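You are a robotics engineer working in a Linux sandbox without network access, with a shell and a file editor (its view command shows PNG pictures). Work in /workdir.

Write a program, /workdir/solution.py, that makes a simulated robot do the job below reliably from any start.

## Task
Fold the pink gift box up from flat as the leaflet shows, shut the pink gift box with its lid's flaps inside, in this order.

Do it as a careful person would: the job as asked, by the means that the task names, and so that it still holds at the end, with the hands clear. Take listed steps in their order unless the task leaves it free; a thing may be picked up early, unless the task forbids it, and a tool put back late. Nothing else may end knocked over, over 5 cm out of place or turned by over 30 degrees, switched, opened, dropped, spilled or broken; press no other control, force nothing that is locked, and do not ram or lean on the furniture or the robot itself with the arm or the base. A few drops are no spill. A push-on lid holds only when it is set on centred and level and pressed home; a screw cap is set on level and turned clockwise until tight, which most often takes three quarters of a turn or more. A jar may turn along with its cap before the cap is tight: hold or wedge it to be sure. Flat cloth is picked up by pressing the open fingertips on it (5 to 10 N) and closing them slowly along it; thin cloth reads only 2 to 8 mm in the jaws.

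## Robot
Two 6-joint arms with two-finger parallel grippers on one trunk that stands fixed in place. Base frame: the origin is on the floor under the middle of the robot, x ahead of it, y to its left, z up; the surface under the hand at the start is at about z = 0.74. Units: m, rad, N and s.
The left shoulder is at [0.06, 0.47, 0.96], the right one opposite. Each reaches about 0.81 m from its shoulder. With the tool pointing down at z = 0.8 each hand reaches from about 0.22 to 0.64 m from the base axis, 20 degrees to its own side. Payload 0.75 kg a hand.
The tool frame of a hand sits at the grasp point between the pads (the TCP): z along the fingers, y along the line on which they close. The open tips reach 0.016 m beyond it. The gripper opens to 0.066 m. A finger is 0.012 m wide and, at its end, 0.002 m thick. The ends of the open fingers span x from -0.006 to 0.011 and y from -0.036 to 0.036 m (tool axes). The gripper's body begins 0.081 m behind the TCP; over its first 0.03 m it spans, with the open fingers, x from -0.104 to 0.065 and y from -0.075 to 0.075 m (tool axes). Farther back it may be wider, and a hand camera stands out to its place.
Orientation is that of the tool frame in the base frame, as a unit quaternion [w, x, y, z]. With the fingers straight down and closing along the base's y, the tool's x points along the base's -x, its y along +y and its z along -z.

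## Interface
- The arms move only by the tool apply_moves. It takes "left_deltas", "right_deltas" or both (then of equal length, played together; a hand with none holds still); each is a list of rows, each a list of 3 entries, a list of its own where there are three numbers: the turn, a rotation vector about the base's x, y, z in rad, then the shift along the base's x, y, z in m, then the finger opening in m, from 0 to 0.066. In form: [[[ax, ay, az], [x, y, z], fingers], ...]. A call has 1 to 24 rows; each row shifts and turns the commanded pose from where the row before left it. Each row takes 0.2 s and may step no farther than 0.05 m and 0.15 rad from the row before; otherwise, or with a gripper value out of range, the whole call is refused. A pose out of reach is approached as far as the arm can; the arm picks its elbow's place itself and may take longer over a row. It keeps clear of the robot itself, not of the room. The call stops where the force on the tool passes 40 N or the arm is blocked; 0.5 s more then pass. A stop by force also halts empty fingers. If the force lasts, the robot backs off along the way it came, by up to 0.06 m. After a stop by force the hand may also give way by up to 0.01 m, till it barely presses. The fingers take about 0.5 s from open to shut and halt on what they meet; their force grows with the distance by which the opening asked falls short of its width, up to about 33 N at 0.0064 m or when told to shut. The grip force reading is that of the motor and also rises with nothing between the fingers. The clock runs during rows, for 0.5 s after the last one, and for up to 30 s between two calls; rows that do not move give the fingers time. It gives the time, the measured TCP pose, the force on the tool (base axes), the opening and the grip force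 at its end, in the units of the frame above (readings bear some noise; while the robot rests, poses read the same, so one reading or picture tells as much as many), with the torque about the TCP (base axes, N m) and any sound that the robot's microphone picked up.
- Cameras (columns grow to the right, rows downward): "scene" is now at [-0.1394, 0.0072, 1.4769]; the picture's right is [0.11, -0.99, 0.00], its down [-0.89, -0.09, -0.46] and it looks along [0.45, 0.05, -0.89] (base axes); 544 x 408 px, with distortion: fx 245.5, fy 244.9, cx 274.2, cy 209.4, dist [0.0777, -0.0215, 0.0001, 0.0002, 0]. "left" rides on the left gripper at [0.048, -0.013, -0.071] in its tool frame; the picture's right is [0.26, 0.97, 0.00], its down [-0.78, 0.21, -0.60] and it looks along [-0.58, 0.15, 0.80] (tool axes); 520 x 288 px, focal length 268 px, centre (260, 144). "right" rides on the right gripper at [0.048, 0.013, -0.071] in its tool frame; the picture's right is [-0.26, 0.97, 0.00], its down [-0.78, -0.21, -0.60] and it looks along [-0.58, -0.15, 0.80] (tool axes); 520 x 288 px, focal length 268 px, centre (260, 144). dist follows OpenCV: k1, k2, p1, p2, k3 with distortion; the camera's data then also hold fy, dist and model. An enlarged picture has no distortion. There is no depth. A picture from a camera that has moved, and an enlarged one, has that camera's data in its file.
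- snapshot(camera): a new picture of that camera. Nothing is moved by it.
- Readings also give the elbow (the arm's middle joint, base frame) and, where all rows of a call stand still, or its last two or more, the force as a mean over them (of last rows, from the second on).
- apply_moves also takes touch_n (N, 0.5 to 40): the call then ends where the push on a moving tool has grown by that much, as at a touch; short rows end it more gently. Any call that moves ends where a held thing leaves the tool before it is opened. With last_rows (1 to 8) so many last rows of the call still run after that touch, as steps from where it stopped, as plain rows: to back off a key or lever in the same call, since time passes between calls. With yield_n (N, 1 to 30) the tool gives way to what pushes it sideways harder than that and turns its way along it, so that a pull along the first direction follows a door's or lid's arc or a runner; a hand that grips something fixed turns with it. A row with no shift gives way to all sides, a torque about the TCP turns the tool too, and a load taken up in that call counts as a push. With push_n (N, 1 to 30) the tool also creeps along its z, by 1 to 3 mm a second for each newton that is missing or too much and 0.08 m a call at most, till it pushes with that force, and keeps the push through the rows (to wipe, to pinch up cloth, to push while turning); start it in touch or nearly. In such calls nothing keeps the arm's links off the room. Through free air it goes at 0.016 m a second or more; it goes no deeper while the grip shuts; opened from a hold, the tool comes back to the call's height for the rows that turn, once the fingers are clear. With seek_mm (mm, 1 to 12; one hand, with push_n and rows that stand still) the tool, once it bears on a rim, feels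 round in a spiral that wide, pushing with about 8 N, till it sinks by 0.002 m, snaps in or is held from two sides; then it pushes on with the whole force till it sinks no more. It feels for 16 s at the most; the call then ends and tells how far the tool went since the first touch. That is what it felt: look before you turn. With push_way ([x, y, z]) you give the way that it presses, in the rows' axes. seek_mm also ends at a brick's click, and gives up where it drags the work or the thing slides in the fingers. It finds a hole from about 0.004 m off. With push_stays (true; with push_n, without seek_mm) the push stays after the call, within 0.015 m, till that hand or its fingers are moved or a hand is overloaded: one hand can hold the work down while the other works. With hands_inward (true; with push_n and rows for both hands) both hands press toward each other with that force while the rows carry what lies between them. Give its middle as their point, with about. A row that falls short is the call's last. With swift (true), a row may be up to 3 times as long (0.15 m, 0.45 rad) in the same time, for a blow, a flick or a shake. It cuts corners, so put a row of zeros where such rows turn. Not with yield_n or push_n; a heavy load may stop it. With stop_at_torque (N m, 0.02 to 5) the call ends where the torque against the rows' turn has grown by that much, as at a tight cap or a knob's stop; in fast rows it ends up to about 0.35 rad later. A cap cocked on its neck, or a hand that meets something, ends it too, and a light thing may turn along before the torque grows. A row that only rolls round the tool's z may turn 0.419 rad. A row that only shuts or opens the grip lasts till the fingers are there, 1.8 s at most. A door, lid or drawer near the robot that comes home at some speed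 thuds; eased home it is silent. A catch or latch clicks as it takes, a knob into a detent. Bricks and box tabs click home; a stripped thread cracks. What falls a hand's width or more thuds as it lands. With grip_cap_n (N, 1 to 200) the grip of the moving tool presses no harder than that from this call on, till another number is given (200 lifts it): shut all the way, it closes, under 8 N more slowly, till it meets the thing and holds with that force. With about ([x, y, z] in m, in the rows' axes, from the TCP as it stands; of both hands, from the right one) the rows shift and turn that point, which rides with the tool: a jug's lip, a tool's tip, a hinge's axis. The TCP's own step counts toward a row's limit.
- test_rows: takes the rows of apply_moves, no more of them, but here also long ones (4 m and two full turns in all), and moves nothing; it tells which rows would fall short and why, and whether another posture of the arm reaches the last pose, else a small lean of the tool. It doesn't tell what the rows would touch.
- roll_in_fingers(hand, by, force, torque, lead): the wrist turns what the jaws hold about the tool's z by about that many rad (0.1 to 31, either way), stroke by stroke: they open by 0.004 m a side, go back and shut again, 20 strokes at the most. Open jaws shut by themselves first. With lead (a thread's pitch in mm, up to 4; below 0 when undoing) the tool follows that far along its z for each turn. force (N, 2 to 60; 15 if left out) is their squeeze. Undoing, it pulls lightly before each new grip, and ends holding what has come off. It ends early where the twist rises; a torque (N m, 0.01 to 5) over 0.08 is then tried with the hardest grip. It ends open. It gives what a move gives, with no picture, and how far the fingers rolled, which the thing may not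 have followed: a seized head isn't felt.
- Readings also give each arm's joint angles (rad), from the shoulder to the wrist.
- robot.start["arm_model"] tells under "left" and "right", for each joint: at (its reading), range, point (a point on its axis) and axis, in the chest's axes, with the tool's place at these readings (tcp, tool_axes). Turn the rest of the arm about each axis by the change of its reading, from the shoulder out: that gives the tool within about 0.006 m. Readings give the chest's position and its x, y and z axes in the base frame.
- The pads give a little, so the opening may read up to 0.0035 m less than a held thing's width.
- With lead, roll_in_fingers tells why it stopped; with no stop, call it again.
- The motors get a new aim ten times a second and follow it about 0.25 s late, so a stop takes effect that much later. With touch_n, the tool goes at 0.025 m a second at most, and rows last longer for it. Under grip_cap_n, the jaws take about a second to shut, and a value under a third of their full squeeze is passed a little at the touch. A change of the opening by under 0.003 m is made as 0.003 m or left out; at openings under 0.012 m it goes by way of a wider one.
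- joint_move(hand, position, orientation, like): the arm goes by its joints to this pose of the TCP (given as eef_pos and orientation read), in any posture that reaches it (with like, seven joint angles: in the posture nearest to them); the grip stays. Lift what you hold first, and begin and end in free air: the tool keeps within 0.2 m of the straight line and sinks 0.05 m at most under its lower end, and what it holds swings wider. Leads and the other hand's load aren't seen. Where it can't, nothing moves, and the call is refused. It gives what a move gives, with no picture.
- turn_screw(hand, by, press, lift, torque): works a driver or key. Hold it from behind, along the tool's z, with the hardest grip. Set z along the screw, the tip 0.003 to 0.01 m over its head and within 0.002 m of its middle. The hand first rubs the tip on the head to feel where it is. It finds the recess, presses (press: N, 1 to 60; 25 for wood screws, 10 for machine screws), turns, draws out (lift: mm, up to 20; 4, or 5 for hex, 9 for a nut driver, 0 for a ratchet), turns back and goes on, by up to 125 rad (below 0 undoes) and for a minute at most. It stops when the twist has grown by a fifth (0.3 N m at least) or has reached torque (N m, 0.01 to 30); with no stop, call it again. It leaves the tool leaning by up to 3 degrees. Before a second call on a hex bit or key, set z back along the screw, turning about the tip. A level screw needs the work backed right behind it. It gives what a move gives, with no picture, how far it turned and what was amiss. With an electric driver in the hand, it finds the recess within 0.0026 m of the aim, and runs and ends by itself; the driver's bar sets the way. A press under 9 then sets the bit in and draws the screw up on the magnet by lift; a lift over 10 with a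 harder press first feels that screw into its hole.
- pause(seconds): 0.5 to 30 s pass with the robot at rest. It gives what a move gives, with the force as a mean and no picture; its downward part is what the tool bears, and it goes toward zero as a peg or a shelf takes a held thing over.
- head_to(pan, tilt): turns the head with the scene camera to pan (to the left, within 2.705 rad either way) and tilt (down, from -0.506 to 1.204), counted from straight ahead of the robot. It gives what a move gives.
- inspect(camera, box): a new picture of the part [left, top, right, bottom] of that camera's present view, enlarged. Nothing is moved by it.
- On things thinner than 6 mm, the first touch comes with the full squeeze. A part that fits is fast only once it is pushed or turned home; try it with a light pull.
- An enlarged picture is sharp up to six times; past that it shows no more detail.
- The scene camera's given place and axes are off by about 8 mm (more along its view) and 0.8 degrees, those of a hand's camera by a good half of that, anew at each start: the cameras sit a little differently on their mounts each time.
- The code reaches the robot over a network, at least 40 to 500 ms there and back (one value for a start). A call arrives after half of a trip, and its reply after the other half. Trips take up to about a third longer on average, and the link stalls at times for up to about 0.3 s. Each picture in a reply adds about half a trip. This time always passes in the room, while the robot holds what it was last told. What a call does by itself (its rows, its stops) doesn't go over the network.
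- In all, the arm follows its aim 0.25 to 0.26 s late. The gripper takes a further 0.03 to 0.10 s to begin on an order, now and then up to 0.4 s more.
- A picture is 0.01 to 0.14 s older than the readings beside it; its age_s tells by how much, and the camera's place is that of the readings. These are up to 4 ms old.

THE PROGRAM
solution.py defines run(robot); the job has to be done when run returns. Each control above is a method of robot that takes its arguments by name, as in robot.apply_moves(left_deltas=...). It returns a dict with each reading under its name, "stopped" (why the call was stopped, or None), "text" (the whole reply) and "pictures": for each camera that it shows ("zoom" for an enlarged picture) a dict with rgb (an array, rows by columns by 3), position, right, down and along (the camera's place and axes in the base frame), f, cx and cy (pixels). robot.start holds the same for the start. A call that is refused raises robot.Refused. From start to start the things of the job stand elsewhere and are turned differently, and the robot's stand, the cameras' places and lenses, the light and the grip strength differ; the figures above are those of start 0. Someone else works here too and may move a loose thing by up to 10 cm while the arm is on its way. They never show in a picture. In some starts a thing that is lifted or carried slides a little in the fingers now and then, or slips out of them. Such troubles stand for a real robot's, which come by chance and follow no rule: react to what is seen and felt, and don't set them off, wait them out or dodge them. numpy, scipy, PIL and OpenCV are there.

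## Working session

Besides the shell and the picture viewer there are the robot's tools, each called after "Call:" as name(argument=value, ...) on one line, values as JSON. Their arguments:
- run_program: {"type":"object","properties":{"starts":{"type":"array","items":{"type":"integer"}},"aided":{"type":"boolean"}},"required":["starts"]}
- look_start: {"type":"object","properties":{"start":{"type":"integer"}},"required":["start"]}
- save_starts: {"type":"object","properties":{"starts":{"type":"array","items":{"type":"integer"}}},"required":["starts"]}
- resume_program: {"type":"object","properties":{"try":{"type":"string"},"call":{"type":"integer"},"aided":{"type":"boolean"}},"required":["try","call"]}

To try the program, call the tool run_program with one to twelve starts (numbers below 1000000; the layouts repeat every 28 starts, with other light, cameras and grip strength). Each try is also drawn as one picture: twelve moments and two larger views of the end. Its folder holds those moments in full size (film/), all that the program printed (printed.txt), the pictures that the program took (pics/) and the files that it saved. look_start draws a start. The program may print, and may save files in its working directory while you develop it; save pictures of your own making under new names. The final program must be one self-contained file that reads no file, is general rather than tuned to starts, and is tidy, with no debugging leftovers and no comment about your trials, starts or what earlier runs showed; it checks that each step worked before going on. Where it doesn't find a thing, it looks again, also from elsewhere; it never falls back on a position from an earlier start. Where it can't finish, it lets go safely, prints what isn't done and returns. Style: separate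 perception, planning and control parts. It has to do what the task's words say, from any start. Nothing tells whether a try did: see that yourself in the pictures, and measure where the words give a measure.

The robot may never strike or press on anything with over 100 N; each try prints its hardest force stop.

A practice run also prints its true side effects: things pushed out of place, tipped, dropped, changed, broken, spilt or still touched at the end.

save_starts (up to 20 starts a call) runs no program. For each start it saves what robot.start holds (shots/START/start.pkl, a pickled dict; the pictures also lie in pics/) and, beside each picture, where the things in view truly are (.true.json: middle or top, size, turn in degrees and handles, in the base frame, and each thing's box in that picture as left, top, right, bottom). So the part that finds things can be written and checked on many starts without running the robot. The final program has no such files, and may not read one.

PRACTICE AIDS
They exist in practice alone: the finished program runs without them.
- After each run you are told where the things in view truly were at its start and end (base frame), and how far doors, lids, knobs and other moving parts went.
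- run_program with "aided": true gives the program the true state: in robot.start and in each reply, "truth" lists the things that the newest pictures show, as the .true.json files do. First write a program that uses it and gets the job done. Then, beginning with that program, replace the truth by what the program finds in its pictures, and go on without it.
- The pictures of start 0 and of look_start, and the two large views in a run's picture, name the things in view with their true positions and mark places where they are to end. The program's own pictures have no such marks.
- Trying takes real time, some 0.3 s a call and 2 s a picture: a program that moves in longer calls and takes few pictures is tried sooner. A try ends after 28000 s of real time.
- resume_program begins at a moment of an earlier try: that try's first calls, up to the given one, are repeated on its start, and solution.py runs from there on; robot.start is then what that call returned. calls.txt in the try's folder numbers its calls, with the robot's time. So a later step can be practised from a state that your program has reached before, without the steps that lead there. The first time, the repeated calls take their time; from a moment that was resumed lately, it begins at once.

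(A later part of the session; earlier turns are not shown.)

```bash
cd /workdir && wc -l src/*.py && cat src/e_job.py
```

```text
  207 src/a_geometry.py
  387 src/b_vision.py
  263 src/c_planning.py
  197 src/d_control.py
  710 src/e_job.py
 1764 total


# ======================================================================== handling the box

class Bench:
    """What is known of the box, and the looks and moves that all steps are made of.

    Poses and forces are given in the box's axes, hands as LID or FRONT.
    """

    def __init__(self, robot):
        self.eyes, self.motion = Eyes(robot), Motion(robot)
        self.arms = {LID: self.motion.arms[LEFT], FRONT: self.motion.arms[RIGHT]}
        self.place, self.folds, self.last_read = Frame((400, 0, TABLE_Z)), FLAT, FLAT
        self.doubtful, self.edge = [], None

    # ---- looking

    def find_blank(self):
        for pan, aside in ((0, 330), (0, 420), (20, 420), (-20, 420)):
            self.motion.swing({arm: Pose(np.array([370, SIDE[hand] * aside, TABLE_Z + 200]), DOWN, OPEN)
                               for hand, arm in self.motion.arms.items()})
            self.eyes.turn_head(pan)
            try:
                rough = find_blank(self.eyes.scene(np.array([440, 600 * sin(pan), TABLE_Z]), 480))
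            except Mishap:
                continue
            if rough.share > 0.45:
                return rough.place
        raise Mishap('the flat box is not in sight')

    def calibrate(self):
        """Find the blank, and learn from views of it where the hands and cameras truly are."""
        self.place = self.find_blank()
        before = fit_blank(self.eyes.box(self.place, FLAT), self.place, (12, 8, 5, 3, 3))
        shots = {hand: [] for hand in HANDS}
        for hand, arm in self.motion.arms.items():
            aside = arm.aim
            for pose in calibration_poses(hand):
                self.motion.swing({arm: pose})
                shots[hand].append((self.eyes.hand(arm), arm.motors))
            self.motion.swing({arm: aside})
        scene = self.eyes.box(self.place, FLAT)
        if sighting([scene], [before.place], FLAT).share < 0.8 * before.share:
            raise Mishap('the box has been moved')
        true = calibrate(scene, shots, self.place)
        if true.share < 0.6:
            raise Mishap('the views of the box do not agree')
        scene.camera = scene.camera @ true.head
        self.edge = table_edge(scene, true.place.origin[2])
        self.place, self.eyes.head, self.eyes.mounts = true.place, true.head, true.mounts
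        for hand, arm in self.motion.arms.items():
            arm.set_offsets(true.offsets[hand])
            self.arms[SIDE[hand] * self.place.handedness] = arm

    def track(self):
        """Follow the box with the head's camera; gives the view in which it was found."""
        view = self.eyes.box(self.place, self.folds)
        seen = locate(view, self.place, self.folds)
        if seen.share < 0.5:
            other, other_view = self.look_round()
            if other.share > seen.share + 0.05:
                seen, view = other, other_view
        if seen.share < 0.25:
            raise Mishap('the box is not in sight')
        self.place = seen.place
        return view

    def look_round(self):
        """Seek the box farther off, in the shape that it should have and in the one that it last had."""
        wide, options = self.eyes.box(self.place, self.folds, margin=190), []
        for folds in (self.folds, self.last_read):
            rough = locate(wide, self.place, folds, anywhere=True).place
            view = self.eyes.box(rough, folds)
            options += [(locate(view, rough, folds, anywhere), view) for anywhere in (False, True)]
        return max(options, key=lambda option: option[0].share)

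    def make_sure_of_place(self):
        before = self.place
        self.track()
        if max(length(self.place(EY * y) - before(EY * y)) for y in (-100, 200)) > 20:
            raise Mishap('the box has moved')

    def read_creases(self, hands):
        """Read the creases, whether they have gone where they should or have stayed where they were."""
        views = [self.track()] + [self.eyes.hand(self.arms[hand]) for hand in hands]
        seen = max((read_creases(views, locate(views[0], self.place, folds).place, folds, self.doubtful)
                    for folds in (self.folds, self.last_read)), key=lambda seen: seen.matched * (1 - 0.4 / seen.share))
        if seen.share < 0.35:
            raise Mishap('the box does not look as it should')
        self.place, self.folds, self.last_read = seen.place, seen.folds, seen.folds

    def survey(self, pan=None):
        """With both hands clear and their cameras on the box, read its place and its creases."""
        shape = Shape(self.folds)
        names = self.doubtful or ['base']
        focus = shape.points[np.isin([panel.name for panel in PANELS], names)[MARK_PANEL]].mean(0)[1]
        if pan is not None:
            self.eyes.turn_head(pan)
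            focus += 4 * pan
        self.stand_back(focus, *self.arms)
        self.read_creases(self.arms)
        self.doubtful = []

    def lookout(self, hand, focus):
        """A pose beside the box from which the hand's camera sees it round this Y."""
        side = SIDE[self.arms[hand].hand]
        y = side * np.clip(side * self.place(EY * focus)[1] + 220, 160, 360)
        pose = Pose(np.array([380, y, self.place.origin[2] + max(self.ceiling(), 150)]), lean(-90 * side, 10), OPEN)
        return pose.carried(self.place.inverse())

    @property
    def slope(self):
        """The lid's angle to the table: 0 lying open, 180 shut."""
        return self.folds['back wall'] + self.folds['lid']

    def assume(self, changes):
        self.folds = {**self.folds, **changes}

    def expect(self, changes):
        """Note what these creases should now be at, and that they have to be read again."""
        self.assume(changes)
        self.doubtful = [name for name in self.folds if name in changes or name in self.doubtful]

    # ---- moving

    def ceiling(self):
        return Shape(self.folds).points[:, 2].max() + 28

    def aim(self, hand):
        return self.arms[hand].aim.carried(self.place.inverse())

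    def pose(self, hand):
        return self.arms[hand].pose.carried(self.place.inverse())

    def choose(self, hand, options, plan):
        return first_in_reach(self.arms[hand], self.place, options, plan)

    def together(self, paths, **options):
        self.motion.follow({self.arms[hand]: [pose.carried(self.place) for pose in path]
                            for hand, path in paths.items()}, **options)

    def go(self, hand, *poses, **options):
        self.together({hand: poses or [self.aim(hand)]}, **options)

    def push(self, hand, force):
        """From the next move on, the hand bears on what it touches with this force."""
        self.arms[hand].push = self.place.axes @ force

    def pushes(self, hand):
        return self.arms[hand].push @ self.place.axes

    def travel(self, goals):
        """Through free air, above the box, to a pose for each hand."""
        ceiling = self.ceiling()

        def clear(pose):
            return pose.raised(max(ceiling - pose.tip[2], 0))

        low = {hand: [clear(self.aim(hand))] for hand in goals if self.aim(hand).tip[2] < ceiling - 8}
        if low:
            self.together(low, free=True)
        self.motion.swing({self.arms[hand]: clear(pose).carried(self.place) for hand, pose in goals.items()})

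    def come(self, hand, pose, above=12):
        """Down to a pose from above, after a last look at where the box is and once the hand has settled over it."""
        self.travel({hand: pose.raised(above + 38)})
        self.make_sure_of_place()
        for _ in range(3):
            self.go(hand, pose.raised(above), free=True, dwell=1)
            if length((self.pose(hand).tip - pose.tip)[:2]) < 6:
                break
        self.go(hand, pose, step=8)

    def pressing_pose(self, hand, x, y, flank=None, motions=()):
        def plan(axes):
            pose = resting_on(np.array([x, y, CARD]), axes)
            return [pose.raised(70), pose] + [pose.carried(motion) for motion in motions]

        return plan(self.choose(hand, leans(-90 * hand, 25, flank), plan))[1]

    def hold_down(self, hand, pose, force=13):
        self.come(hand, pose, above=15)
        self.push(hand, -UP * force)
        self.go(hand)
        if length(self.pose(hand).tip - pose.tip) > 16:
            raise Mishap('the fingers slid off the card')

    def ease_off(self, *hands):
        for hand in hands:
            self.push(hand, ZERO)
        self.together({hand: [self.pose(hand).raised(18), self.pose(hand).raised(65)] for hand in hands}, free=True)

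    def stand_back(self, focus, *hands, within=25):
        goals = {hand: self.lookout(hand, focus) for hand in hands}
        goals = {hand: pose for hand, pose in goals.items() if length(pose.tip - self.aim(hand).tip) > within}
        if goals:
            self.travel(goals)

    def shut_on_card(self, hand, *poses):
        self.go(hand, *poses, dwell=3)
        if not EMPTY < self.arms[hand].width < 12:
            raise Mishap('the fingers missed the card')
        self.arms[hand].holding = True

    def let_go(self, hand, opening=36):
        self.arms[hand].holding = False
        pose = self.aim(hand).opened(opening)
        self.go(hand, pose, dwell=2)
        self.go(hand, pose.shifted(-pose.axes[:, 2] * 30), pose.shifted(-pose.axes[:, 2] * 30).raised(25), free=True)

    def grip_from_above(self, hand, crease, angle):
        """Take a panel that stands about upright; closing the jaws straightens it."""
        grip = crease.grip(90)
        aside = crease.out * 0.7 * crease.width * cos(angle)
        self.come(hand, grip.opened(50).shifted(aside), above=crease.width - 8)
        self.shut_on_card(hand, grip.opened(25).shifted(aside / 2), grip)

    def retreat(self):
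        """Let go of everything and draw both hands back along their fingers."""
        for hand, arm in self.arms.items():
            arm.holding = arm.firm = False
            self.push(hand, ZERO)
        for hand, arm in self.arms.items():
            pose = self.pose(hand).opened(max(arm.opening, 30 * (arm.width > EMPTY)))
            if pose.tip[2] < self.ceiling():
                with suppress(Mishap):
                    self.go(hand, pose, dwell=2)
                    self.go(hand, pose.shifted(-pose.axes[:, 2] * 50), step=20, free=True)

    # ---- bringing the box to where a step is done

    def station(self, inward, y, leeway=45):
        """The box square to the table, its middle so far in from the edge; by leeway farther, if that is close."""
        side, x = self.place.handedness, self.edge + inward + np.clip(310 - self.edge, 0, leeway)
        return Frame((x, side * y, self.place.origin[2]), np.diag([1, side, 1]))

    def is_at(self, goal, slack=1.0):
        off = goal.inverse() @ self.place
        return max(abs(off.origin[0]) / 4, abs(off.origin[1]) / 12, abs(off.yaw) / 2.5) < slack

    def bring(self, *station, slack=1.5):
        goal = self.station(*station)
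        for _ in range(3):
            if self.is_at(goal, slack):
                return
            if self.folds['near side'] > 55:
                self.carry(goal)
            else:
                self.drag(goal)
            self.track()
        if not self.is_at(goal, 2 * slack):
            raise Mishap('the box could not be brought into place')

    def steer(self, hands, goal, lift, **options):
        """Move the hands, and the box with them, until the camera sees it at the goal."""
        for _ in range(4):
            motion = self.place.inverse() @ goal
            self.together({hand: [self.aim(hand).raised(lift), self.aim(hand).carried(motion).raised(lift),
                                  self.aim(hand).carried(motion)] for hand in hands}, swing=4, dwell=1, **options)
            self.place = goal
            self.track()
            if self.is_at(goal):
                break

    def drag(self, goal):
        """Slide the flat card under the fingertips of both hands."""
        poses = {}
        for hand, y in ((LID, 170), (FRONT, -50)):
            x = np.clip(self.edge + 50 - self.place(EY * y)[0], -40, 60)
            poses[hand] = self.pressing_pose(hand, x, y, motions=[self.place.inverse() @ goal])
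        self.travel({hand: pose.raised(50) for hand, pose in poses.items()})
        self.make_sure_of_place()
        self.together({hand: [pose.raised(15)] for hand, pose in poses.items()}, free=True, dwell=1)
        self.together({hand: [pose] for hand, pose in poses.items()}, step=6)
        for hand in poses:
            self.push(hand, -UP * 10)
        self.steer(poses, goal, 0, step=12)
        self.together({hand: [self.pose(hand)] for hand in poses}, step=12)
        self.ease_off(*poses)

    def carry(self, goal):
        """Take the box by a side wall, clear of a raised lid, and set it down at the goal."""
        y, motion = -35 if self.slope > 15 else 20, self.place.inverse() @ goal
        hand = LID if y > 0 and (self.place(EY * y)[1] + goal(EY * y)[1]) * goal.handedness > 0 else FRONT
        options = [option for flank, which in FLANKS.items() if self.folds[which + ' side'] > 55
                   for option in side_holds(flank, y, hand)]
        crease = self.choose(hand, options, lambda option: [
            option.grip(90).raised(55), option.grip(90), option.grip(90).carried(motion),
            option.grip(90).carried(motion).raised(55)])
        self.stand_back(-hand * 100, -hand, within=80)
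        self.grip_from_above(hand, crease, self.folds[crease.name])
        self.steer([hand], goal, 3, step=20, free=True)
        self.let_go(hand)
        self.stand_back(0, hand)


# ======================================================================== the steps of the job

class Pair(namedtuple('Pair', 'crease middle apart at_edge inside')):
    """A near and a far panel, and the two places for the box at which they are folded."""

    def spot(self, flank):
        """The near panel is folded by the hand at the front, the far one by that at the lid's end."""
        return self.crease(flank, self.middle + flank * self.apart, flank)


SIDES = Pair(side_crease, 0, 50, (100, 5, 17), (70, 55))
WINGS = Pair(wing_crease, 203, 27, (88, -195, 17), (66, -160))
FRONT_STATION, FLAP_STATION, BACK_STATION, LID_STATION = (98, -42), (36, -90, 0), (62, 78), (98, 20)


class Job(Bench):
    """The leaflet's steps. Card springs back, so each panel is bent well past where it has to stay."""

    @property
    def locked(self):
        return self.motion.clicks >= 2

    def take(self, hand, crease, holder):
        """Get a panel into the jaws and upright; while it is scooped up, the other hand holds the card at holder."""
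        start = self.folds[crease.name]
        self.expect({crease.name: start})
        if start > 58:
            self.grip_from_above(hand, crease, start)
        else:
            beside, rising, closing = scoop_way(crease, max(start, 0))
< truncated lines 335-405 >
..., end * (EAR_Y + 34), MID))
        aside = (top - grip.tip) * [1, 1, 0]
        self.hold_down(-end, wall_top() if self.locked else self.pressing_pose(-end, 0, -end * 145))
        self.expect({name: start})
        self.come(end, grip.opened(50).shifted(aside), above=32)
        self.shut_on_card(end, grip.opened(25).shifted(aside / 2), grip)
        self.go(end, *[ear_grip(flank, end, angle, flip).raised(4) for angle in angles], swing=7.5, dwell=8)
        self.go(end, *[ear_grip(flank, end, angle, flip).raised(2) for angle in (130, 105, 85)], swing=8)
        self.expect({name: 84})
        self.let_go(end, 30)
        self.ease_off(-end)

    def hold_side(self, flank, y):
        """Hold a side wall upright with the hand at the lid's end; gives that grip."""
        side = self.choose(LID, side_holds(flank, y, LID, 30),
                           lambda option: [option.grip(90).raised(65), option.grip(90)])
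        self.grip_from_above(LID, side, self.folds[side.name])
        self.assume({side.name: 90})
        return side.grip(90)

    def raise_front(self):
        """Tip the box up by its near side, get the fingers under the front panels and bend them up."""
        self.bring(*FRONT_STATION, slack=3)
        crease, bend = front_crease(-15), self.folds['wall top'] + self.folds['inner wall']
        grip = self.hold_side(NEAR, 20)

        def lifted(height):
            return grip.shifted((2 * HALF_X - np.sqrt(4 * HALF_X ** 2 - height ** 2), 0, height))

        self.come(FRONT, crease.inner_finger((110, 14), -52))
        self.expect({'front wall': 46, 'wall top': self.folds['wall top']})
        self.go(LID, lifted(32), lifted(65), step=20)
        self.go(FRONT, crease.inner_finger((73, 14), -52), step=15)
        self.together({FRONT: [crease.inner_finger((71, 29), -52), crease.inner_finger((66, 41), -50)],
                       LID: [lifted(39), lifted(0)]}, step=12)
        way = [front_push(crease, wall, bend, -50 + (wall - 45) / 3, 0) for wall in (45, 60, 75, 90)]
        self.push(LID, -EY * 2 - UP * 5)
        self.go(FRONT, *way, step=15, dwell=5)
        self.push(LID, ZERO)
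        self.go(FRONT, *way[-2::-1], crease.inner_finger((90, 50), -50), step=20, free=True)
        self.let_go(LID)

    def bend_front_over(self, rising, over):
        """Push the front wall up against a side that is held upright, and bend its top over the ears."""
        self.hold_side(NEAR, 33)
        self.push(LID, -UP * 10)
        self.come(FRONT, rising[0].shifted(-EY * 25))
        self.expect({'front wall': 90, 'wall top': 70, 'inner wall': 12})
        self.push(LID, -EY * 3 - UP * 10)
        self.push(FRONT, EY * 1.5)
        self.go(FRONT, *rising, step=12)
        self.push(FRONT, EY * 2 - UP * 3)
        self.go(FRONT, *over[:-1], step=8)
        self.push(LID, ZERO)
        self.push(FRONT, -EY * 2 - UP * 3)
        self.go(FRONT, over[-1], dwell=2)
        self.assume({'far side': 85, 'near front ear': 90, 'far front ear': 90})
        self.let_go(LID)

    def squeeze_front(self, crease):
        """Rock the doubled wall in the jaws till it closes, and keep it shut with a light grip."""
        def pinch(tilt, up=14, opening=0.0):
            self.go(FRONT, Pose(crease.at((-3.4, up)), crease.axes(tilt), opening), swing=2.5, dwell=2)

        self.push(FRONT, ZERO)
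        pinch(-4, 11)
        for tilt in (-16, 6) * 3:
            if self.arms[FRONT].width < 10:
                break
            pinch(tilt)
        pinch(0)
        if self.arms[FRONT].width > 10.5:
            raise Mishap('the front wall does not close')
        pinch(0, opening=7.5)

    def roll_front(self):
        """Roll the inner wall down over the ears and squeeze it to the front wall.

        The ear of a side that leans out is pushed askew by the wall's top; righting that side frees it.
        """
        self.bring(*FRONT_STATION, slack=3)
        crease, bend = front_crease(12), self.folds['wall top'] + self.folds['inner wall']
        rising, over, down = front_way(crease, self.folds['front wall'], bend)
        self.bend_front_over(rising, over)
        grip = self.hold_side(FAR, 33)
        self.push(LID, -EX * 2)
        self.go(LID, grip.carried(Frame.about(EX * HALF_X, -EY, 5)), dwell=2)
        self.track()
        self.assume({'wall top': 77, 'inner wall': 103})
        inward = EY * 4 * (bend > SPRUNG)
        self.push(LID, -inward)
        self.push(FRONT, inward - UP * 6)
        for pose in down:
            self.go(FRONT, pose, step=4, swing=2.5, lag=1, dwell=1)
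        self.push(LID, ZERO)
        self.push(FRONT, -UP * 3)
        self.go(FRONT, roll_over(crease, 26, 15, -9, 0), roll_over(crease, 18, 11, -4, 0), step=3, swing=2.5, lag=1, dwell=1)
        self.squeeze_front(crease)
        self.let_go(LID)
        self.press_tabs()
        self.let_go(FRONT, 30)

    def press_tabs(self):
        """Come round the hand that holds the front wall, and press on its top till both tabs have clicked home."""
        aside = Pose(np.array([-105, 40, 100]), lean(-25, 45, 90), 0.0)
        self.travel({LID: aside})
        for inward in (6, 2.5, 9.5):
            self.come(LID, aside._replace(tip=np.array([-75, inward - HALF_Y, WALL + 7])), above=15)
            for force in (13, 20, 26):
                if not self.locked:
                    self.push(LID, -UP * force)
                    self.go(LID, dwell=3)
            self.ease_off(LID)
            if self.locked:
                self.assume({'wall top': 90, 'inner wall': 90})
                break
        self.travel({LID: aside})

    def flatten_wing(self, flank):
        """Clamp a wing down on the lid, so that it stays past upright and will clear the side wall."""
        self.bring(*WINGS.inside, slack=3)
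        hand, angles = flank, np.linspace(75, 175, 12)
        crease = self.choose(hand, wing_crease(flank, WINGS.middle, hand).slants(),
                             lambda option: [option.clamp(72).raised(50), *map(option.clamp, angles)])
        ready = finger_at(crease.at((-42, MID)), crease.clamp(72).axes, OPEN, -crease.out)
        self.expect({crease.name: self.folds[crease.name]})
        self.come(hand, ready, above=25)
        self.arms[hand].firm = True
        self.push(hand, -UP * 18)
        self.go(hand, ready, dwell=1)
        self.go(hand, *map(crease.clamp, angles), lag=1, swing=4, dwell=8)
        self.push(hand, -UP * 6)
        self.go(hand, *[crease.clamp(angle).raised(1) for angle in np.linspace(angles[-1], 88, 8)], lag=2, swing=8)
        self.arms[hand].firm = False
        self.push(hand, ZERO)
        self.go(hand, ready.shifted(crease.out * 3).raised(8), step=10, lag=2)
        self.go(hand, ready.raised(55), free=True)
        self.expect({crease.name: 96})

    def fold_flap(self):
        """The flap keeps much of its spring: that is what holds the lid shut."""
        self.bring(*FLAP_STATION)
        crease = self.best_slant(LID, FLAP_CREASE, range(-20, 1, 5))
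        self.take(LID, crease, (20, 165))
        self.stand_back(150, FRONT)
        self.bend(LID, crease, 120)

    def raise_back(self):
        """Tip the tray over onto its back wall, while the lid lies on the table, and set it down again."""
        self.bring(*BACK_STATION, slack=3)
        crease = front_crease(-25, -EAR_Y)
        way = [crease.grip(90).carried(Frame.about(np.array([0, HALF_Y, MID]), -EX, angle)).raised(angle / 30)
               for angle in np.linspace(0, 94, 10)]
        self.stand_back(-150, FRONT)
        self.grip_from_above(LID, crease, 90)
        self.expect({'back wall': 36, 'lid': self.folds['lid']})
        self.go(LID, *way[1:], step=25, dwell=15)
        self.go(LID, *way[-2::-1], step=30)
        self.let_go(LID, 40)

    def swing_lid_over(self):
        """From behind, push the back wall upright and bend the lid over until its flap hangs above the front wall."""
        low = min(lid_point(self.folds['back wall'], self.slope, LID_LENGTH)[2] - 20, 95)
        self.hold_down(FRONT, wall_top())
        self.travel({LID: under_lid(270, low)})
        self.make_sure_of_place()
        self.go(LID, under_lid(265, low), free=True, dwell=1)
        self.expect({'back wall': 90, 'lid': 66, 'flap': self.folds['flap']})
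        self.go(LID, *[under_lid(y, z) for y, z in ((205, low), (170, 115), (125, 115), (95, 98))], step=15)
        self.push(LID, -EY * 2)
        self.go(LID, under_lid(78, 90), lid_prop(70), step=6)
        self.push(LID, -EY * 3)
        self.push(FRONT, EY * 2 - UP * 13)
        self.go(LID, lid_prop(50), lid_prop(39), swing=3, dwell=1)
        self.push(LID, ZERO)
        self.push(FRONT, -UP * 13)
        self.go(LID)
        self.push(FRONT, ZERO)
        pose = self.pose(FRONT)
        self.go(FRONT, pose.shifted((0, -5, 8)), pose.shifted((0, -65, 15)), free=True)
        self.stand_back(0, FRONT)
        self.read_creases([FRONT])

    def bear_on_lid(self, pose, pinching=False):
        """Bring the front hand to a pose on the lid. How far it comes to rest off it sets its push from then on.

        While the box is pinched between the hands they follow it along Y only, so that they keep it from turning.
        """
        self.go(FRONT, pose, step=5, swing=3.5, lag=1, dwell=2)
        if pinching:
            before = self.place
            self.track()
            self.place = before @ Frame(before.inverse()(self.place.origin) * EY)
        miss = self.pose(FRONT).tip - pose.tip
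        _, inward, upward = self.pushes(FRONT) - miss * [0, 0.25, 1.1]
        if upward < -25:
            raise Mishap('the lid does not go down')
        self.push(FRONT, EY * np.clip(inward, -1, 6) * pinching + UP * min(upward, 10))
        if pinching:
            self.push(LID, -EY * np.clip(inward, 2, 6))

    def tuck_flap(self):
        """Pinch the flap past square, lower it inside the front wall, and lift that finger out over the wall."""
        wall, slope, flap = self.folds['back wall'], self.slope, self.folds['flap']
        if not 140 < slope < 170:
            raise Mishap('the lid does not stand over the box')
        self.come(FRONT, flap_pinch(wall, slope, flap - 22, 38), above=15)
        top = max(slope, 156)
        self.bear_on_lid(flap_pinch(wall, top, flap, 29))
        self.push(LID, -EY * 2)
        self.push(FRONT, self.pushes(FRONT) + EY * 1.5)
        for slope, flap, radius in ((top, 85, 25), (top, 98, 23), (top, 110, 22), (max(top, 161), 110, 21),
                                    (166, 107, 20), (169, 104, 19), (171.5, 102, 18), (171.5, 102, 18)):
            self.assume({'back wall': SHUT_WALL, 'lid': slope - SHUT_WALL, 'flap': flap})
            self.bear_on_lid(flap_pinch(SHUT_WALL, slope, flap, radius), pinching=True)
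        self.push(LID, -EY * 2)
        for pose in (lid_press(172, 23, 30), lid_press(172.5, 10, 39), lid_press(173), lid_press(176)):
            self.bear_on_lid(pose)
        self.push(LID, ZERO)
        pose = self.pose(LID)
        self.go(LID, pose.shifted((0, 15, 15)), pose.shifted((0, 60, 80)), free=True)

    def press_lid(self):
        """Press the lid flush, and leave it straight upward in case it follows."""
        self.expect({'back wall': SHUT_WALL, 'lid': 180 - SHUT_WALL, 'flap': SHUT_WALL})
        for slope in (177, 179, 180.3, 180.3):
            self.bear_on_lid(lid_press(slope))
        self.push(FRONT, ZERO)
        self.go(FRONT, lid_press(171), step=4)
        self.go(FRONT, lid_press(171).raised(100), free=True)

    def shut_lid(self):
        self.bring(*LID_STATION, slack=3)
        if self.slope < 169:
            self.swing_lid_over()
            self.tuck_flap()
        else:
            self.come(FRONT, lid_press(168))
        self.press_lid()

    def next_step(self):
        """What is to be done next, by the state of the box: its name, method and arguments."""
        folds = self.folds
        if self.edge is None:
            return 'finding the box', self.calibrate, ()
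        if folds['front wall'] < 70:
            self.motion.clicks = 0
        if not self.locked:
            if folds['far side'] < 17:
                return 'raising the sides', self.start_pair, (SIDES,)
            for flank, which in FLANKS.items():
                if folds[which + ' side'] < 62:
                    return f'raising the {which} side', self.fold_up, (SIDES, flank)
            for end in (LID, FRONT):
                for flank in (FAR, NEAR):
                    name = f'{FLANKS[flank]} {ENDS[end]} ear'
                    if folds[name] < 66:
                        return 'turning in the ' + name, self.fold_ear, (flank, end)
            if folds['front wall'] < 30:
                return 'raising the front wall', self.raise_front, ()
            return 'rolling the front wall in', self.roll_front, ()
        if self.slope < 25:
            for flank, which in FLANKS.items():
                if folds[which + ' back ear'] < 76:  # it would wedge the back wall
                    return f'turning in the {which} back ear', self.fold_ear, (flank, LID)
            if folds['far wing'] < 17:
                return 'raising the wings', self.start_pair, (WINGS,)
            for flank, which in FLANKS.items():
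                if folds[which + ' wing'] < 60:
                    return f'raising the {which} wing', self.fold_up, (WINGS, flank)
            for flank, which in FLANKS.items():
                if folds[which + ' wing'] < 88:
                    return f'setting the {which} wing', self.flatten_wing, (flank,)
            if folds['flap'] < 50:
                return "raising the lid's flap", self.fold_flap, ()
            return 'raising the back wall', self.raise_back, ()
        if self.slope < 177.5:
            return 'shutting the lid', self.shut_lid, ()
        return None

    def attempt(self, name, method, arguments):
        try:
            method(*arguments)
        except Mishap as mishap:
            print(f'While {name}: {mishap}.')
            self.retreat()
            return False
        return True

    def check(self):
        """Read the state of the box; where that fails, look again from elsewhere."""
        return any(self.attempt('looking at the box', self.survey, (pan,)) for pan in (None, 15, -15, 0))

    def work(self):
        """Do one step after another, each a few times at most; gives the name of the one that is left undone."""
        tries = Counter()
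        while (step := self.next_step()) is not None:
            name = step[0]
            tries[name] += 1
            if tries[name] > 4:
                return name
            self.attempt(*step)
            if self.edge is not None and not self.check():
                return name
        return None


def run(robot):
    undone = Job(robot).work()
    if undone:
        print(f'Not done: {undone}, and all that comes after it.')
    else:
        print('Done: the box is folded up and its lid is shut.')
```

```bash
cd /workdir && cat src/d_control.py && cat dev/mk && cat dev/wrap.py
```

```text
# ======================================================================== control

PLAY = np.array([0.17, 0.86, 0.40, 0, 0, 0])  # by which friction holds each joint back
USUAL_SAG = np.array([0, 0.8, 0.6, 0, 0, 0])
STIFFNESS = np.array([1050, 5240, 4010, 1050, 1750, 350])  # N mm per degree
EMPTY = 0.7  # jaws that read less hold nothing


class Arm:
    """Turns true joint angles into the robot's rows, making up for the joints' offsets, sag and friction."""

    def __init__(self, hand, reply):
        self.hand, self.offsets, self.sag, self.opening = hand, np.zeros(6), np.zeros(6), OPEN
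        self.push, self.firm, self.holding = ZERO, False, False
        self.read(reply)
        self.start_from_rest()
        self.give_up_aim()

    def read(self, reply):
        w, *xyz = reply[self.hand + '_orientation']
        tool = Frame(np.array(reply[self.hand + '_eef_pos']) * 1000, Rotation.from_quat([*xyz, w]).as_matrix())
        self.readings = list(reply[self.hand + '_joint angles'])
        joints = np.degrees(self.readings)[[0, 1, 3, 4, 5, 6]]
        self.motors = joints_for(self.hand, tool, joints * np.where([1, 0, 0, 1, 0, 1], -SIDE[self.hand], 1))
        self.width = reply[self.hand + '_gripper_width'] * 1000

    def start_from_rest(self):
        """The robot now takes about the measured pose for the commanded one, so the arm has ceased to push."""
        self.command, self.way, self.pushing, self.anchored = self.motors, np.zeros(6), None, False

    def fall_short(self):
        """The robot has not taken up the last rows: go on from where the arm stands."""
        self.command, self.anchored = self.motors - self.sag + PLAY * self.way, False

    def give_up_aim(self):
        self.goal = self.motors + self.offsets

    def set_offsets(self, offsets):
        self.goal, self.offsets = self.goal + offsets - self.offsets, offsets

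    def pose_at(self, joints):
        tool = tool_frame(self.hand, joints)
        return Pose(tool(TIP), tool.axes, self.opening)

    @property
    def aim(self):
        return self.pose_at(self.goal)

    @property
    def pose(self):
        return self.pose_at(self.motors + self.offsets)

    def learn_sag(self):
        """Near a straight wrist the two rolls can't be told apart, so the forearm's is given little of it."""
        self.sag = self.motors - self.command + PLAY * self.way
        excess = self.sag[3] - np.clip(self.sag[3], -0.6, 0.6)
        self.sag += excess * np.array([0, 0, 0, -1, 0, cos(self.motors[4])])

    def row(self, goal, opening):
        """The turn, shift and opening that lead on to these joint angles, pushing with self.push."""
        frames = arm_frames(self.hand, goal)
        torques = [np.cross(frames[-1](TIP) - frame.origin, self.push) @ frame.axes @ axis
                   for frame, (axis, _) in zip(frames, JOINTS)]
        wanted = goal - self.offsets - self.sag + torques / STIFFNESS
        gap = wanted - self.command + PLAY * self.way
        self.way = np.where(np.abs(gap) > 0.07, np.sign(gap), self.way) * (not self.firm)
        before, self.command = tool_frame(self.hand, self.command), wanted + PLAY * self.way
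        after = tool_frame(self.hand, self.command)
        self.goal, self.opening, self.pushing = goal, float(np.clip(opening, 0, OPEN)), self.push
        return to_vector(after.axes @ before.axes.T), after.origin - before.origin, self.opening


def rows_between(start, end, step, swing):
    return max(1, int(np.ceil(max(length(end.tip - start.tip) / step,
                                  length(to_vector(end.axes @ start.axes.T)) / swing) - 1e-6)))


def part_way(start, end, share):
    return Pose(start.tip + (end.tip - start.tip) * share,
                from_vector(to_vector(end.axes @ start.axes.T) * share) @ start.axes, end.opening)


def reach_for(hand, pose, near=None):
    """The joint angles for a pose, or for one a little nearer where the arm can't stretch so far."""
    inward = (SHOULDER[hand] - pose.tip) * [1, 1, 0]
    for short in range(13):
        joints = joints_for(hand, pose.shifted(inward / length(inward) * short).tool, near)
        if np.all(joints > LOWEST) and np.all(joints < HIGHEST):
            return joints
    raise Mishap('a pose is out of reach')


class Motion:
    """Moves the arms through poses given in the robot's base frame."""

    def __init__(self, robot):
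        self.robot, self.clicks = robot, 0
        self.arms = {hand: Arm(hand, robot.start) for hand in HANDS}

    def follow(self, paths, step=35, swing=6.3, lag=0, **options):
        """Straight lines through each arm's poses, in step with each other; the jaws follow so many rows late."""
        count = max(map(len, paths.values()))
        paths = {arm: [arm.aim, *path] + [path[-1]] * (count - len(path)) for arm, path in paths.items()}
        tracks = {arm: [(arm.goal, arm.opening)] for arm in paths}
        for k in range(count):
            rows = max(rows_between(path[k], path[k + 1], step, swing) for path in paths.values())
            for arm, path in paths.items():
                for row in range(1, rows + 1):
                    pose = part_way(path[k], path[k + 1], row / rows)
                    tracks[arm].append((reach_for(arm.hand, pose, tracks[arm][-1][0]), pose.opening))
        self.play({arm: [(track[min(k, len(track) - 1)][0], track[max(k - lag, 0)][1])
                         for k in range(1, len(track) + lag)] for arm, track in tracks.items()}, **options)

    def swing(self, goals):
        """By the joints to a pose for each arm, with the fingertips never lower than on the straight way."""
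        for arm in goals:
            if not arm.anchored:
                self.anchor(arm)
        ends = {arm: reach_for(arm.hand, pose) for arm, pose in goals.items()}
        rows = max(max(int(np.abs(ends[arm] - arm.goal).max() / 7), rows_between(arm.aim, pose, 35, 6.3))
                   for arm, pose in goals.items())
        tracks = {arm: [] for arm in goals}
        for arm, goal in goals.items():
            for share in np.linspace(0, 1, rows + 1)[1:]:
                joints = arm.goal + (ends[arm] - arm.goal) * share
                pose = arm.pose_at(joints)
                dip = max(part_way(arm.aim, goal, share).tip[2] - pose.tip[2], 0)
                tracks[arm].append((joints_for(arm.hand, pose.raised(dip).tool, joints), goal.opening))
        self.play(tracks, dwell=1, free=True)

    def anchor(self, arm):
        """Rows only change the commanded pose; a short move by the joints makes it known again."""
        tool = Frame(UP * 8) @ tool_frame(arm.hand, arm.motors)
        *xyz, w = Rotation.from_matrix(tool.axes).as_quat().tolist()
        with suppress(self.robot.Refused):
            reply = self.robot.joint_move(hand=arm.hand, position=(tool.origin / 1000).tolist(),
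                                          orientation=[w, *xyz], like=arm.readings)
            arm.command, arm.anchored = joints_for(arm.hand, tool, arm.motors), True
            arm.sag, arm.way = USUAL_SAG, np.zeros(6)
            self.take_in(reply)

    def play(self, tracks, dwell=0, free=False):
        """Send tracks of joint angles and openings, then dwell for some rows. free: they end in free air."""
        count, stops = max(map(len, tracks.values())), 0
        pending = [{arm: track[min(k, count - 1)] for arm, track in tracks.items()} for k in range(count + dwell)]
        while pending:
            resting = {arm: (arm.goal, arm.opening) for arm in self.arms.values()
                       if not np.array_equal(arm.push, arm.pushing)}
            done, stopped = self.send([{**resting, **step} for step in pending[:18]])
            pending, stops = pending[done:], stops + bool(stopped)
            if stopped:
                for arm in tracks:
                    arm.give_up_aim()
            if any(arm.holding and arm.width < EMPTY for arm in self.arms.values()):
                raise Mishap('the card slipped out of the fingers')
            if stopped and ('left the tool' not in stopped or stops > 6):
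                raise Mishap('a move was ' + stopped.split(' (the readings')[0])
        if free:
            for arm in tracks:
                arm.learn_sag()

    def send(self, steps):
        """Send steps as rows; gives how many of them were done, and why the robot stopped, if it did."""
        rows, owners = {arm.hand + '_deltas': [] for arm in steps[0]}, []
        for k, step in enumerate(steps):
            jump = max(np.abs(goal - arm.goal).max() for arm, (goal, _) in step.items())
            moves = {arm.hand + '_deltas': arm.row(*target) for arm, target in step.items()}
            parts = 1 + int(max(max(length(spin) / 8.4, length(shift) / 49, jump / 11)
                                for spin, shift, _ in moves.values()))
            owners += [k] * parts
            for name, (spin, shift, opening) in moves.items():
                row = [np.radians(spin / parts).tolist(), (shift / parts / 1000).tolist(), opening / 1000]
                rows[name] += [row] * parts
        for first in range(0, len(owners), 24):
            try:
                reply = self.robot.apply_moves(**{name: part[first:first + 24] for name, part in rows.items()})
            except self.robot.Refused as refusal:
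                for arm in steps[0]:
                    arm.fall_short()
                return 0, f'refused ({refusal})'
            self.take_in(reply)
            if reply['stopped']:
                row = re.search(r'stopped in row (\d+)', reply['text'])
                return owners[min(first + (int(row.group(1)) if row else 1), len(owners)) - 1], reply['stopped']
        return len(steps), None

    def take_in(self, reply):
        """A stop halts both arms, whichever of them brought it about."""
        self.clicks += reply['text'].count('click')
        for arm in self.arms.values():
            arm.read(reply)
            if reply['stopped']:
                arm.start_from_rest()
            elif re.search(arm.hand + ' hand.*short by 0.0*[1-9]', reply['text']):
                arm.fall_short()
#!/usr/bin/env python3
"""mk [final] [until=..] [watch=a,b] [from=RUN:START:CALL,...]"""
import sys,glob,pickle,shutil,time
a=dict(x.split('=') if '=' in x else (x,1) for x in sys.argv[1:]); s=''.join(open(f).read() for f in sorted(glob.glob('/workdir/src/*.py')))
shutil.copytree('/workdir/src',time.strftime('/workdir/dev/bak/%d_%H%M%S'))
if 'final' not in a:
    S=[]
    for spec in filter(None,a.get('from','').split(',')):
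        r,i,n=map(int,spec.split(':')); L=pickle.load(open(f'/workdir/runs/{r:03d}_start{i}/log.pkl','rb')); e=[e for e in L if e['n']==n][0]
        prev=[x['r'] for x in L if x['n']<=n and 'left_eef_pos' in x['r']][-1]
        S.append((n,e['check'],prev,list(map(float,e['pic']['position']))))
    s+=f"\nSTATES={S!r}\nUNTIL={a.get('until')!r}\nWATCH={[w for w in a.get('watch','').split(',') if w]!r}\n"+open('/workdir/dev/wrap.py').read()+(open('/workdir/dev/'+a['x']).read() if 'x' in a else '')
compile(s,'solution.py','exec'); open('/workdir/solution.py','w').write(s)


# ---------------- dev wrapper
import pickle, base64, time, traceback, zlib
np.set_printoptions(precision=1,suppress=True,linewidth=200)
AB=lambda n:''.join(w[0] for w in n.split()).upper() if ' ' in n else n
class Stop(BaseException): pass
class Spy:
    def __init__(s,robot,n): s.robot,s.n,s.log,s.start,s.Refused,s.t,s.job=robot,n,[],robot.start,robot.Refused,0,None; s.truth={}; s.fresh={}; s.out=open('out.txt','w'); s.task=''
    def say(s,*a): print(s.n,*a,file=s.out,flush=True)
    def __getattr__(s,name):
        def call(**k):
            r=getattr(s.robot,name)(**k); s.n+=1; s.t=r.get('t',s.t); e=dict(n=s.n,name=name,task=s.task,r={a:b for a,b in r.items() if a not in('pictures','text')})
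            if name in('snapshot','inspect'):
                s.fresh={x['name'][13:].strip():x for x in r.get('truth') or [] if x['name'].startswith('pink gift box')}; s.truth.update(s.fresh)
                p=dict(next(iter(r['pictures'].values()))); p['rgb']=cv2.imencode('.jpg',p['rgb'][...,::-1],[cv2.IMWRITE_JPEG_QUALITY,96,cv2.IMWRITE_JPEG_SAMPLING_FACTOR,cv2.IMWRITE_JPEG_SAMPLING_FACTOR_444])[1]; e['pic']=p; e['cam']=k['camera']; e['true']=s.state()
                if s.job: e['belief']=(s.job.place.origin,s.job.place.axes,dict(s.job.folds),list(s.job.doubtful))
            else:
                e['r'].pop('truth',None)
                for l in r['text'].split('\n'):
                    if any(w in l for w in ('reach','sound','heard','click','stopp','short','block','thud')) and 'left the tool' not in l: s.say('!!',l.replace('out of reach, approached as far as the arm can','').replace('(the readings are from after the stop); the commanded pose is now the measured one','')[:130])
            s.log.append(e); return r
        return call
    def state(s):
        t=s.truth
        if '' not in t or 'left side' not in t or 'right side' not in t: return None
        piv=lambda n:np.array(t[n]['pivot'][:2])*1000; sw=piv('left side')[0]>piv('right side')[0]; f={}
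        for n,x in t.items():
            if 'now' in x: f[n.replace('left','far' if sw else 'near').replace('right','near' if sw else 'far').replace('lid ','')]=x['now']
        d=(piv('right side')-piv('left side'))*(-1 if sw else 1)
        return (*(np.array(t['']['centre'][:2])*1000),heading(d),t[''].get('tilt',0)),f
def plain(o):
    if isinstance(o,Frame): return ('F',o.origin.tolist(),o.axes.tolist())
    if isinstance(o,np.ndarray): return ('A',o.tolist())
    if isinstance(o,dict): return {k:plain(v) for k,v in o.items()}
    return o.item() if isinstance(o,np.generic) else o
def fancy(o):
    if isinstance(o,tuple) and o and o[0]=='F': return Frame(o[1],o[2])
    if isinstance(o,tuple) and o and o[0]=='A': return np.array(o[1])
    if isinstance(o,dict): return {k:fancy(v) for k,v in o.items()}
    return o
class DevJob(Job):
    depth=0
    def dump(s):
        w=s.eyes.whole
        return plain(dict(job={k:v for k,v in s.__dict__.items() if k not in('eyes','motion','arms','spy','watch')},arms={h:dict(a.__dict__) for h,a in s.motion.arms.items()},clicks=s.motion.clicks,head=s.eyes.head,mounts=s.eyes.mounts,whole=w and dict(size=w.rgb.shape,focal=w.focal,centre=w.centre,camera=w.camera),bias=getattr(s.spy,'bias',None) if 'bias' in s.spy.__dict__ else None))
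    def load(s,d):
        d=fancy(d); s.motion.clicks=d.get('clicks',2*d['job'].pop('locked',0)); s.__dict__.update(d['job']); s.eyes.head,s.eyes.mounts=d['head'],d['mounts']; w=d['whole']; s.eyes.whole=Picture(np.zeros(w['size'],np.uint8),w['focal'],w['centre'],w['camera']); s.spy.bias=d['bias']
        for h,a in s.motion.arms.items(): a.__dict__.update(d['arms'][h]); s.arms[SIDE[h]*s.place.handedness]=a
    def next_step(s):
        step=super().next_step(); spy=s.spy
        if spy.log: spy.log[-1]['check']=s.dump()
        pickle.dump(spy.log,open('log.pkl','wb'))
        spy.count=spy.__dict__.get('count',0)+1
        if step and UNTIL and (spy.count>int(UNTIL) if UNTIL.isdigit() else UNTIL in step[0]): raise Stop
        spy.task=step[0] if step else 'end'; spy.say('==',spy.task,'t=%.0f'%spy.t); return step
    def compare(s,tag,folds=True):
        st=s.spy.state()
        if st is None: return s.spy.say(tag,'%.0f %.0f %.1f'%(*s.place.origin[:2],s.place.yaw),{AB(k):round(v) for k,v in s.folds.items() if abs(v)>4} if folds else '')
        (x,y,yaw,tilt),f=st; true=Frame.level((x,y,740),yaw); mine=Frame.level((*s.place.origin[:2],740),s.place.yaw)
        if s.spy.__dict__.get('bias') is None: s.spy.bias=true@mine.inverse()
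        e=true.inverse()@s.spy.bias@mine; bad=max(abs(e.origin[0]),abs(e.origin[1]),abs(e.yaw)*2.5)>2.5; last=s.spy.__dict__.setdefault('last',dict(FLAT))
        if folds or bad: s.spy.say(tag,'%.0f %.0f %.1f'%(x,y,yaw),'tilt %s'%tilt if tilt else '','ERR %.0f %.0f %.1f'%(*e.origin[:2],e.yaw) if bad else '',*[f'{AB(n)}={v:.0f}'+(f'(saw {s.folds[n]:.0f})' if abs(v-s.folds[n])>4 else '') for n,v in f.items() if folds and (abs(v-last[n])>2.5 or abs(v-s.folds[n])>4)])
        if folds: last.update(f)
    def read_creases(s,hands):
        s.depth=1
        try: super().read_creases(hands)
        finally: s.depth=0; s.compare(' seen')
    def track(s):
        v=super().track()
        if not s.depth: s.compare(' track',False)
        return v
    def calibrate(s):
        super().calibrate(); s.spy.say('cal',*[a.offsets for a in s.motion.arms.values()],'edge %.0f'%s.edge,'%.0f %.0f'%tuple(s.place.origin[:2]))
    def retreat(s):
        import sys; s.spy.say('MISHAP',str(sys.exc_info()[1])[:90],'/'.join(f'{f.name}:{f.lineno}' for f in traceback.extract_tb(sys.exc_info()[2])[1:4])); s.peek(); super().retreat()
    def retreat0(s): Job.retreat(s)
    def peek(s,*a):
        s.eyes.box(s.place,s.folds); st=s.spy.state(); last=s.spy.__dict__.get('last',FLAT)
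        if st and 'roll' in s.spy.task and st[1].get('inner wall',0)>80:
            p,q,r=np.cumsum([st[1][n] for n in('front wall','wall top','inner wall')]); a+=('off %.1f z %.2f tilt %s'%(-(43*cos(p)+6.8*cos(q)+43.9*cos(r)),1.5+43*sin(p)+6.8*sin(q)+43.9*sin(r),st[0][3]),); last=st[1]
        s.spy.say('  .',*a,*(['%.0f %.0f %.0f'%st[0][:3]]+[f'{AB(n)}={v:.0f}' for n,v in st[1].items() if abs(v-last[n])>2.5] if st else []),*[f"{'L' if h>0 else 'F'}{s.pose(h).tip.round()}e{(s.pose(h).tip-s.aim(h).tip).round()}w{s.arms[h].width:.0f}".replace('.','').replace('  ',' ') for h in s.arms if s.aim(h).tip[2]<125])
    def together(s,paths,**k):
        super().together(paths,**k)
        if any(w in s.spy.task for w in WATCH) and not k.get('free'):
            import sys; f=sys._getframe(1)
            while f.f_code.co_name in('go','together'): f=f.f_back
            if f.f_code.co_name not in('come','steer','hold_down','let_go','retreat'): s.peek(f.f_code.co_name[:6])
def run(robot):
    STATE=min(STATES,key=lambda x:min(length(np.array(x[3])-p['position']) for p in robot.start['pictures'].values())) if STATES else None
    spy=Spy(robot,STATE[0] if STATE else 0)
    if STATE: spy.start=STATE[2]
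    job=DevJob(spy); job.spy=spy; spy.job=job
    if STATE: job.load(STATE[1])
    try: spy.say("UNDONE", job.work())
    except Stop: pass
    except Exception: spy.say(traceback.format_exc())
    finally: spy.say('end t=%.0f'%spy.t); pickle.dump(spy.log,open('log.pkl','wb'))
```

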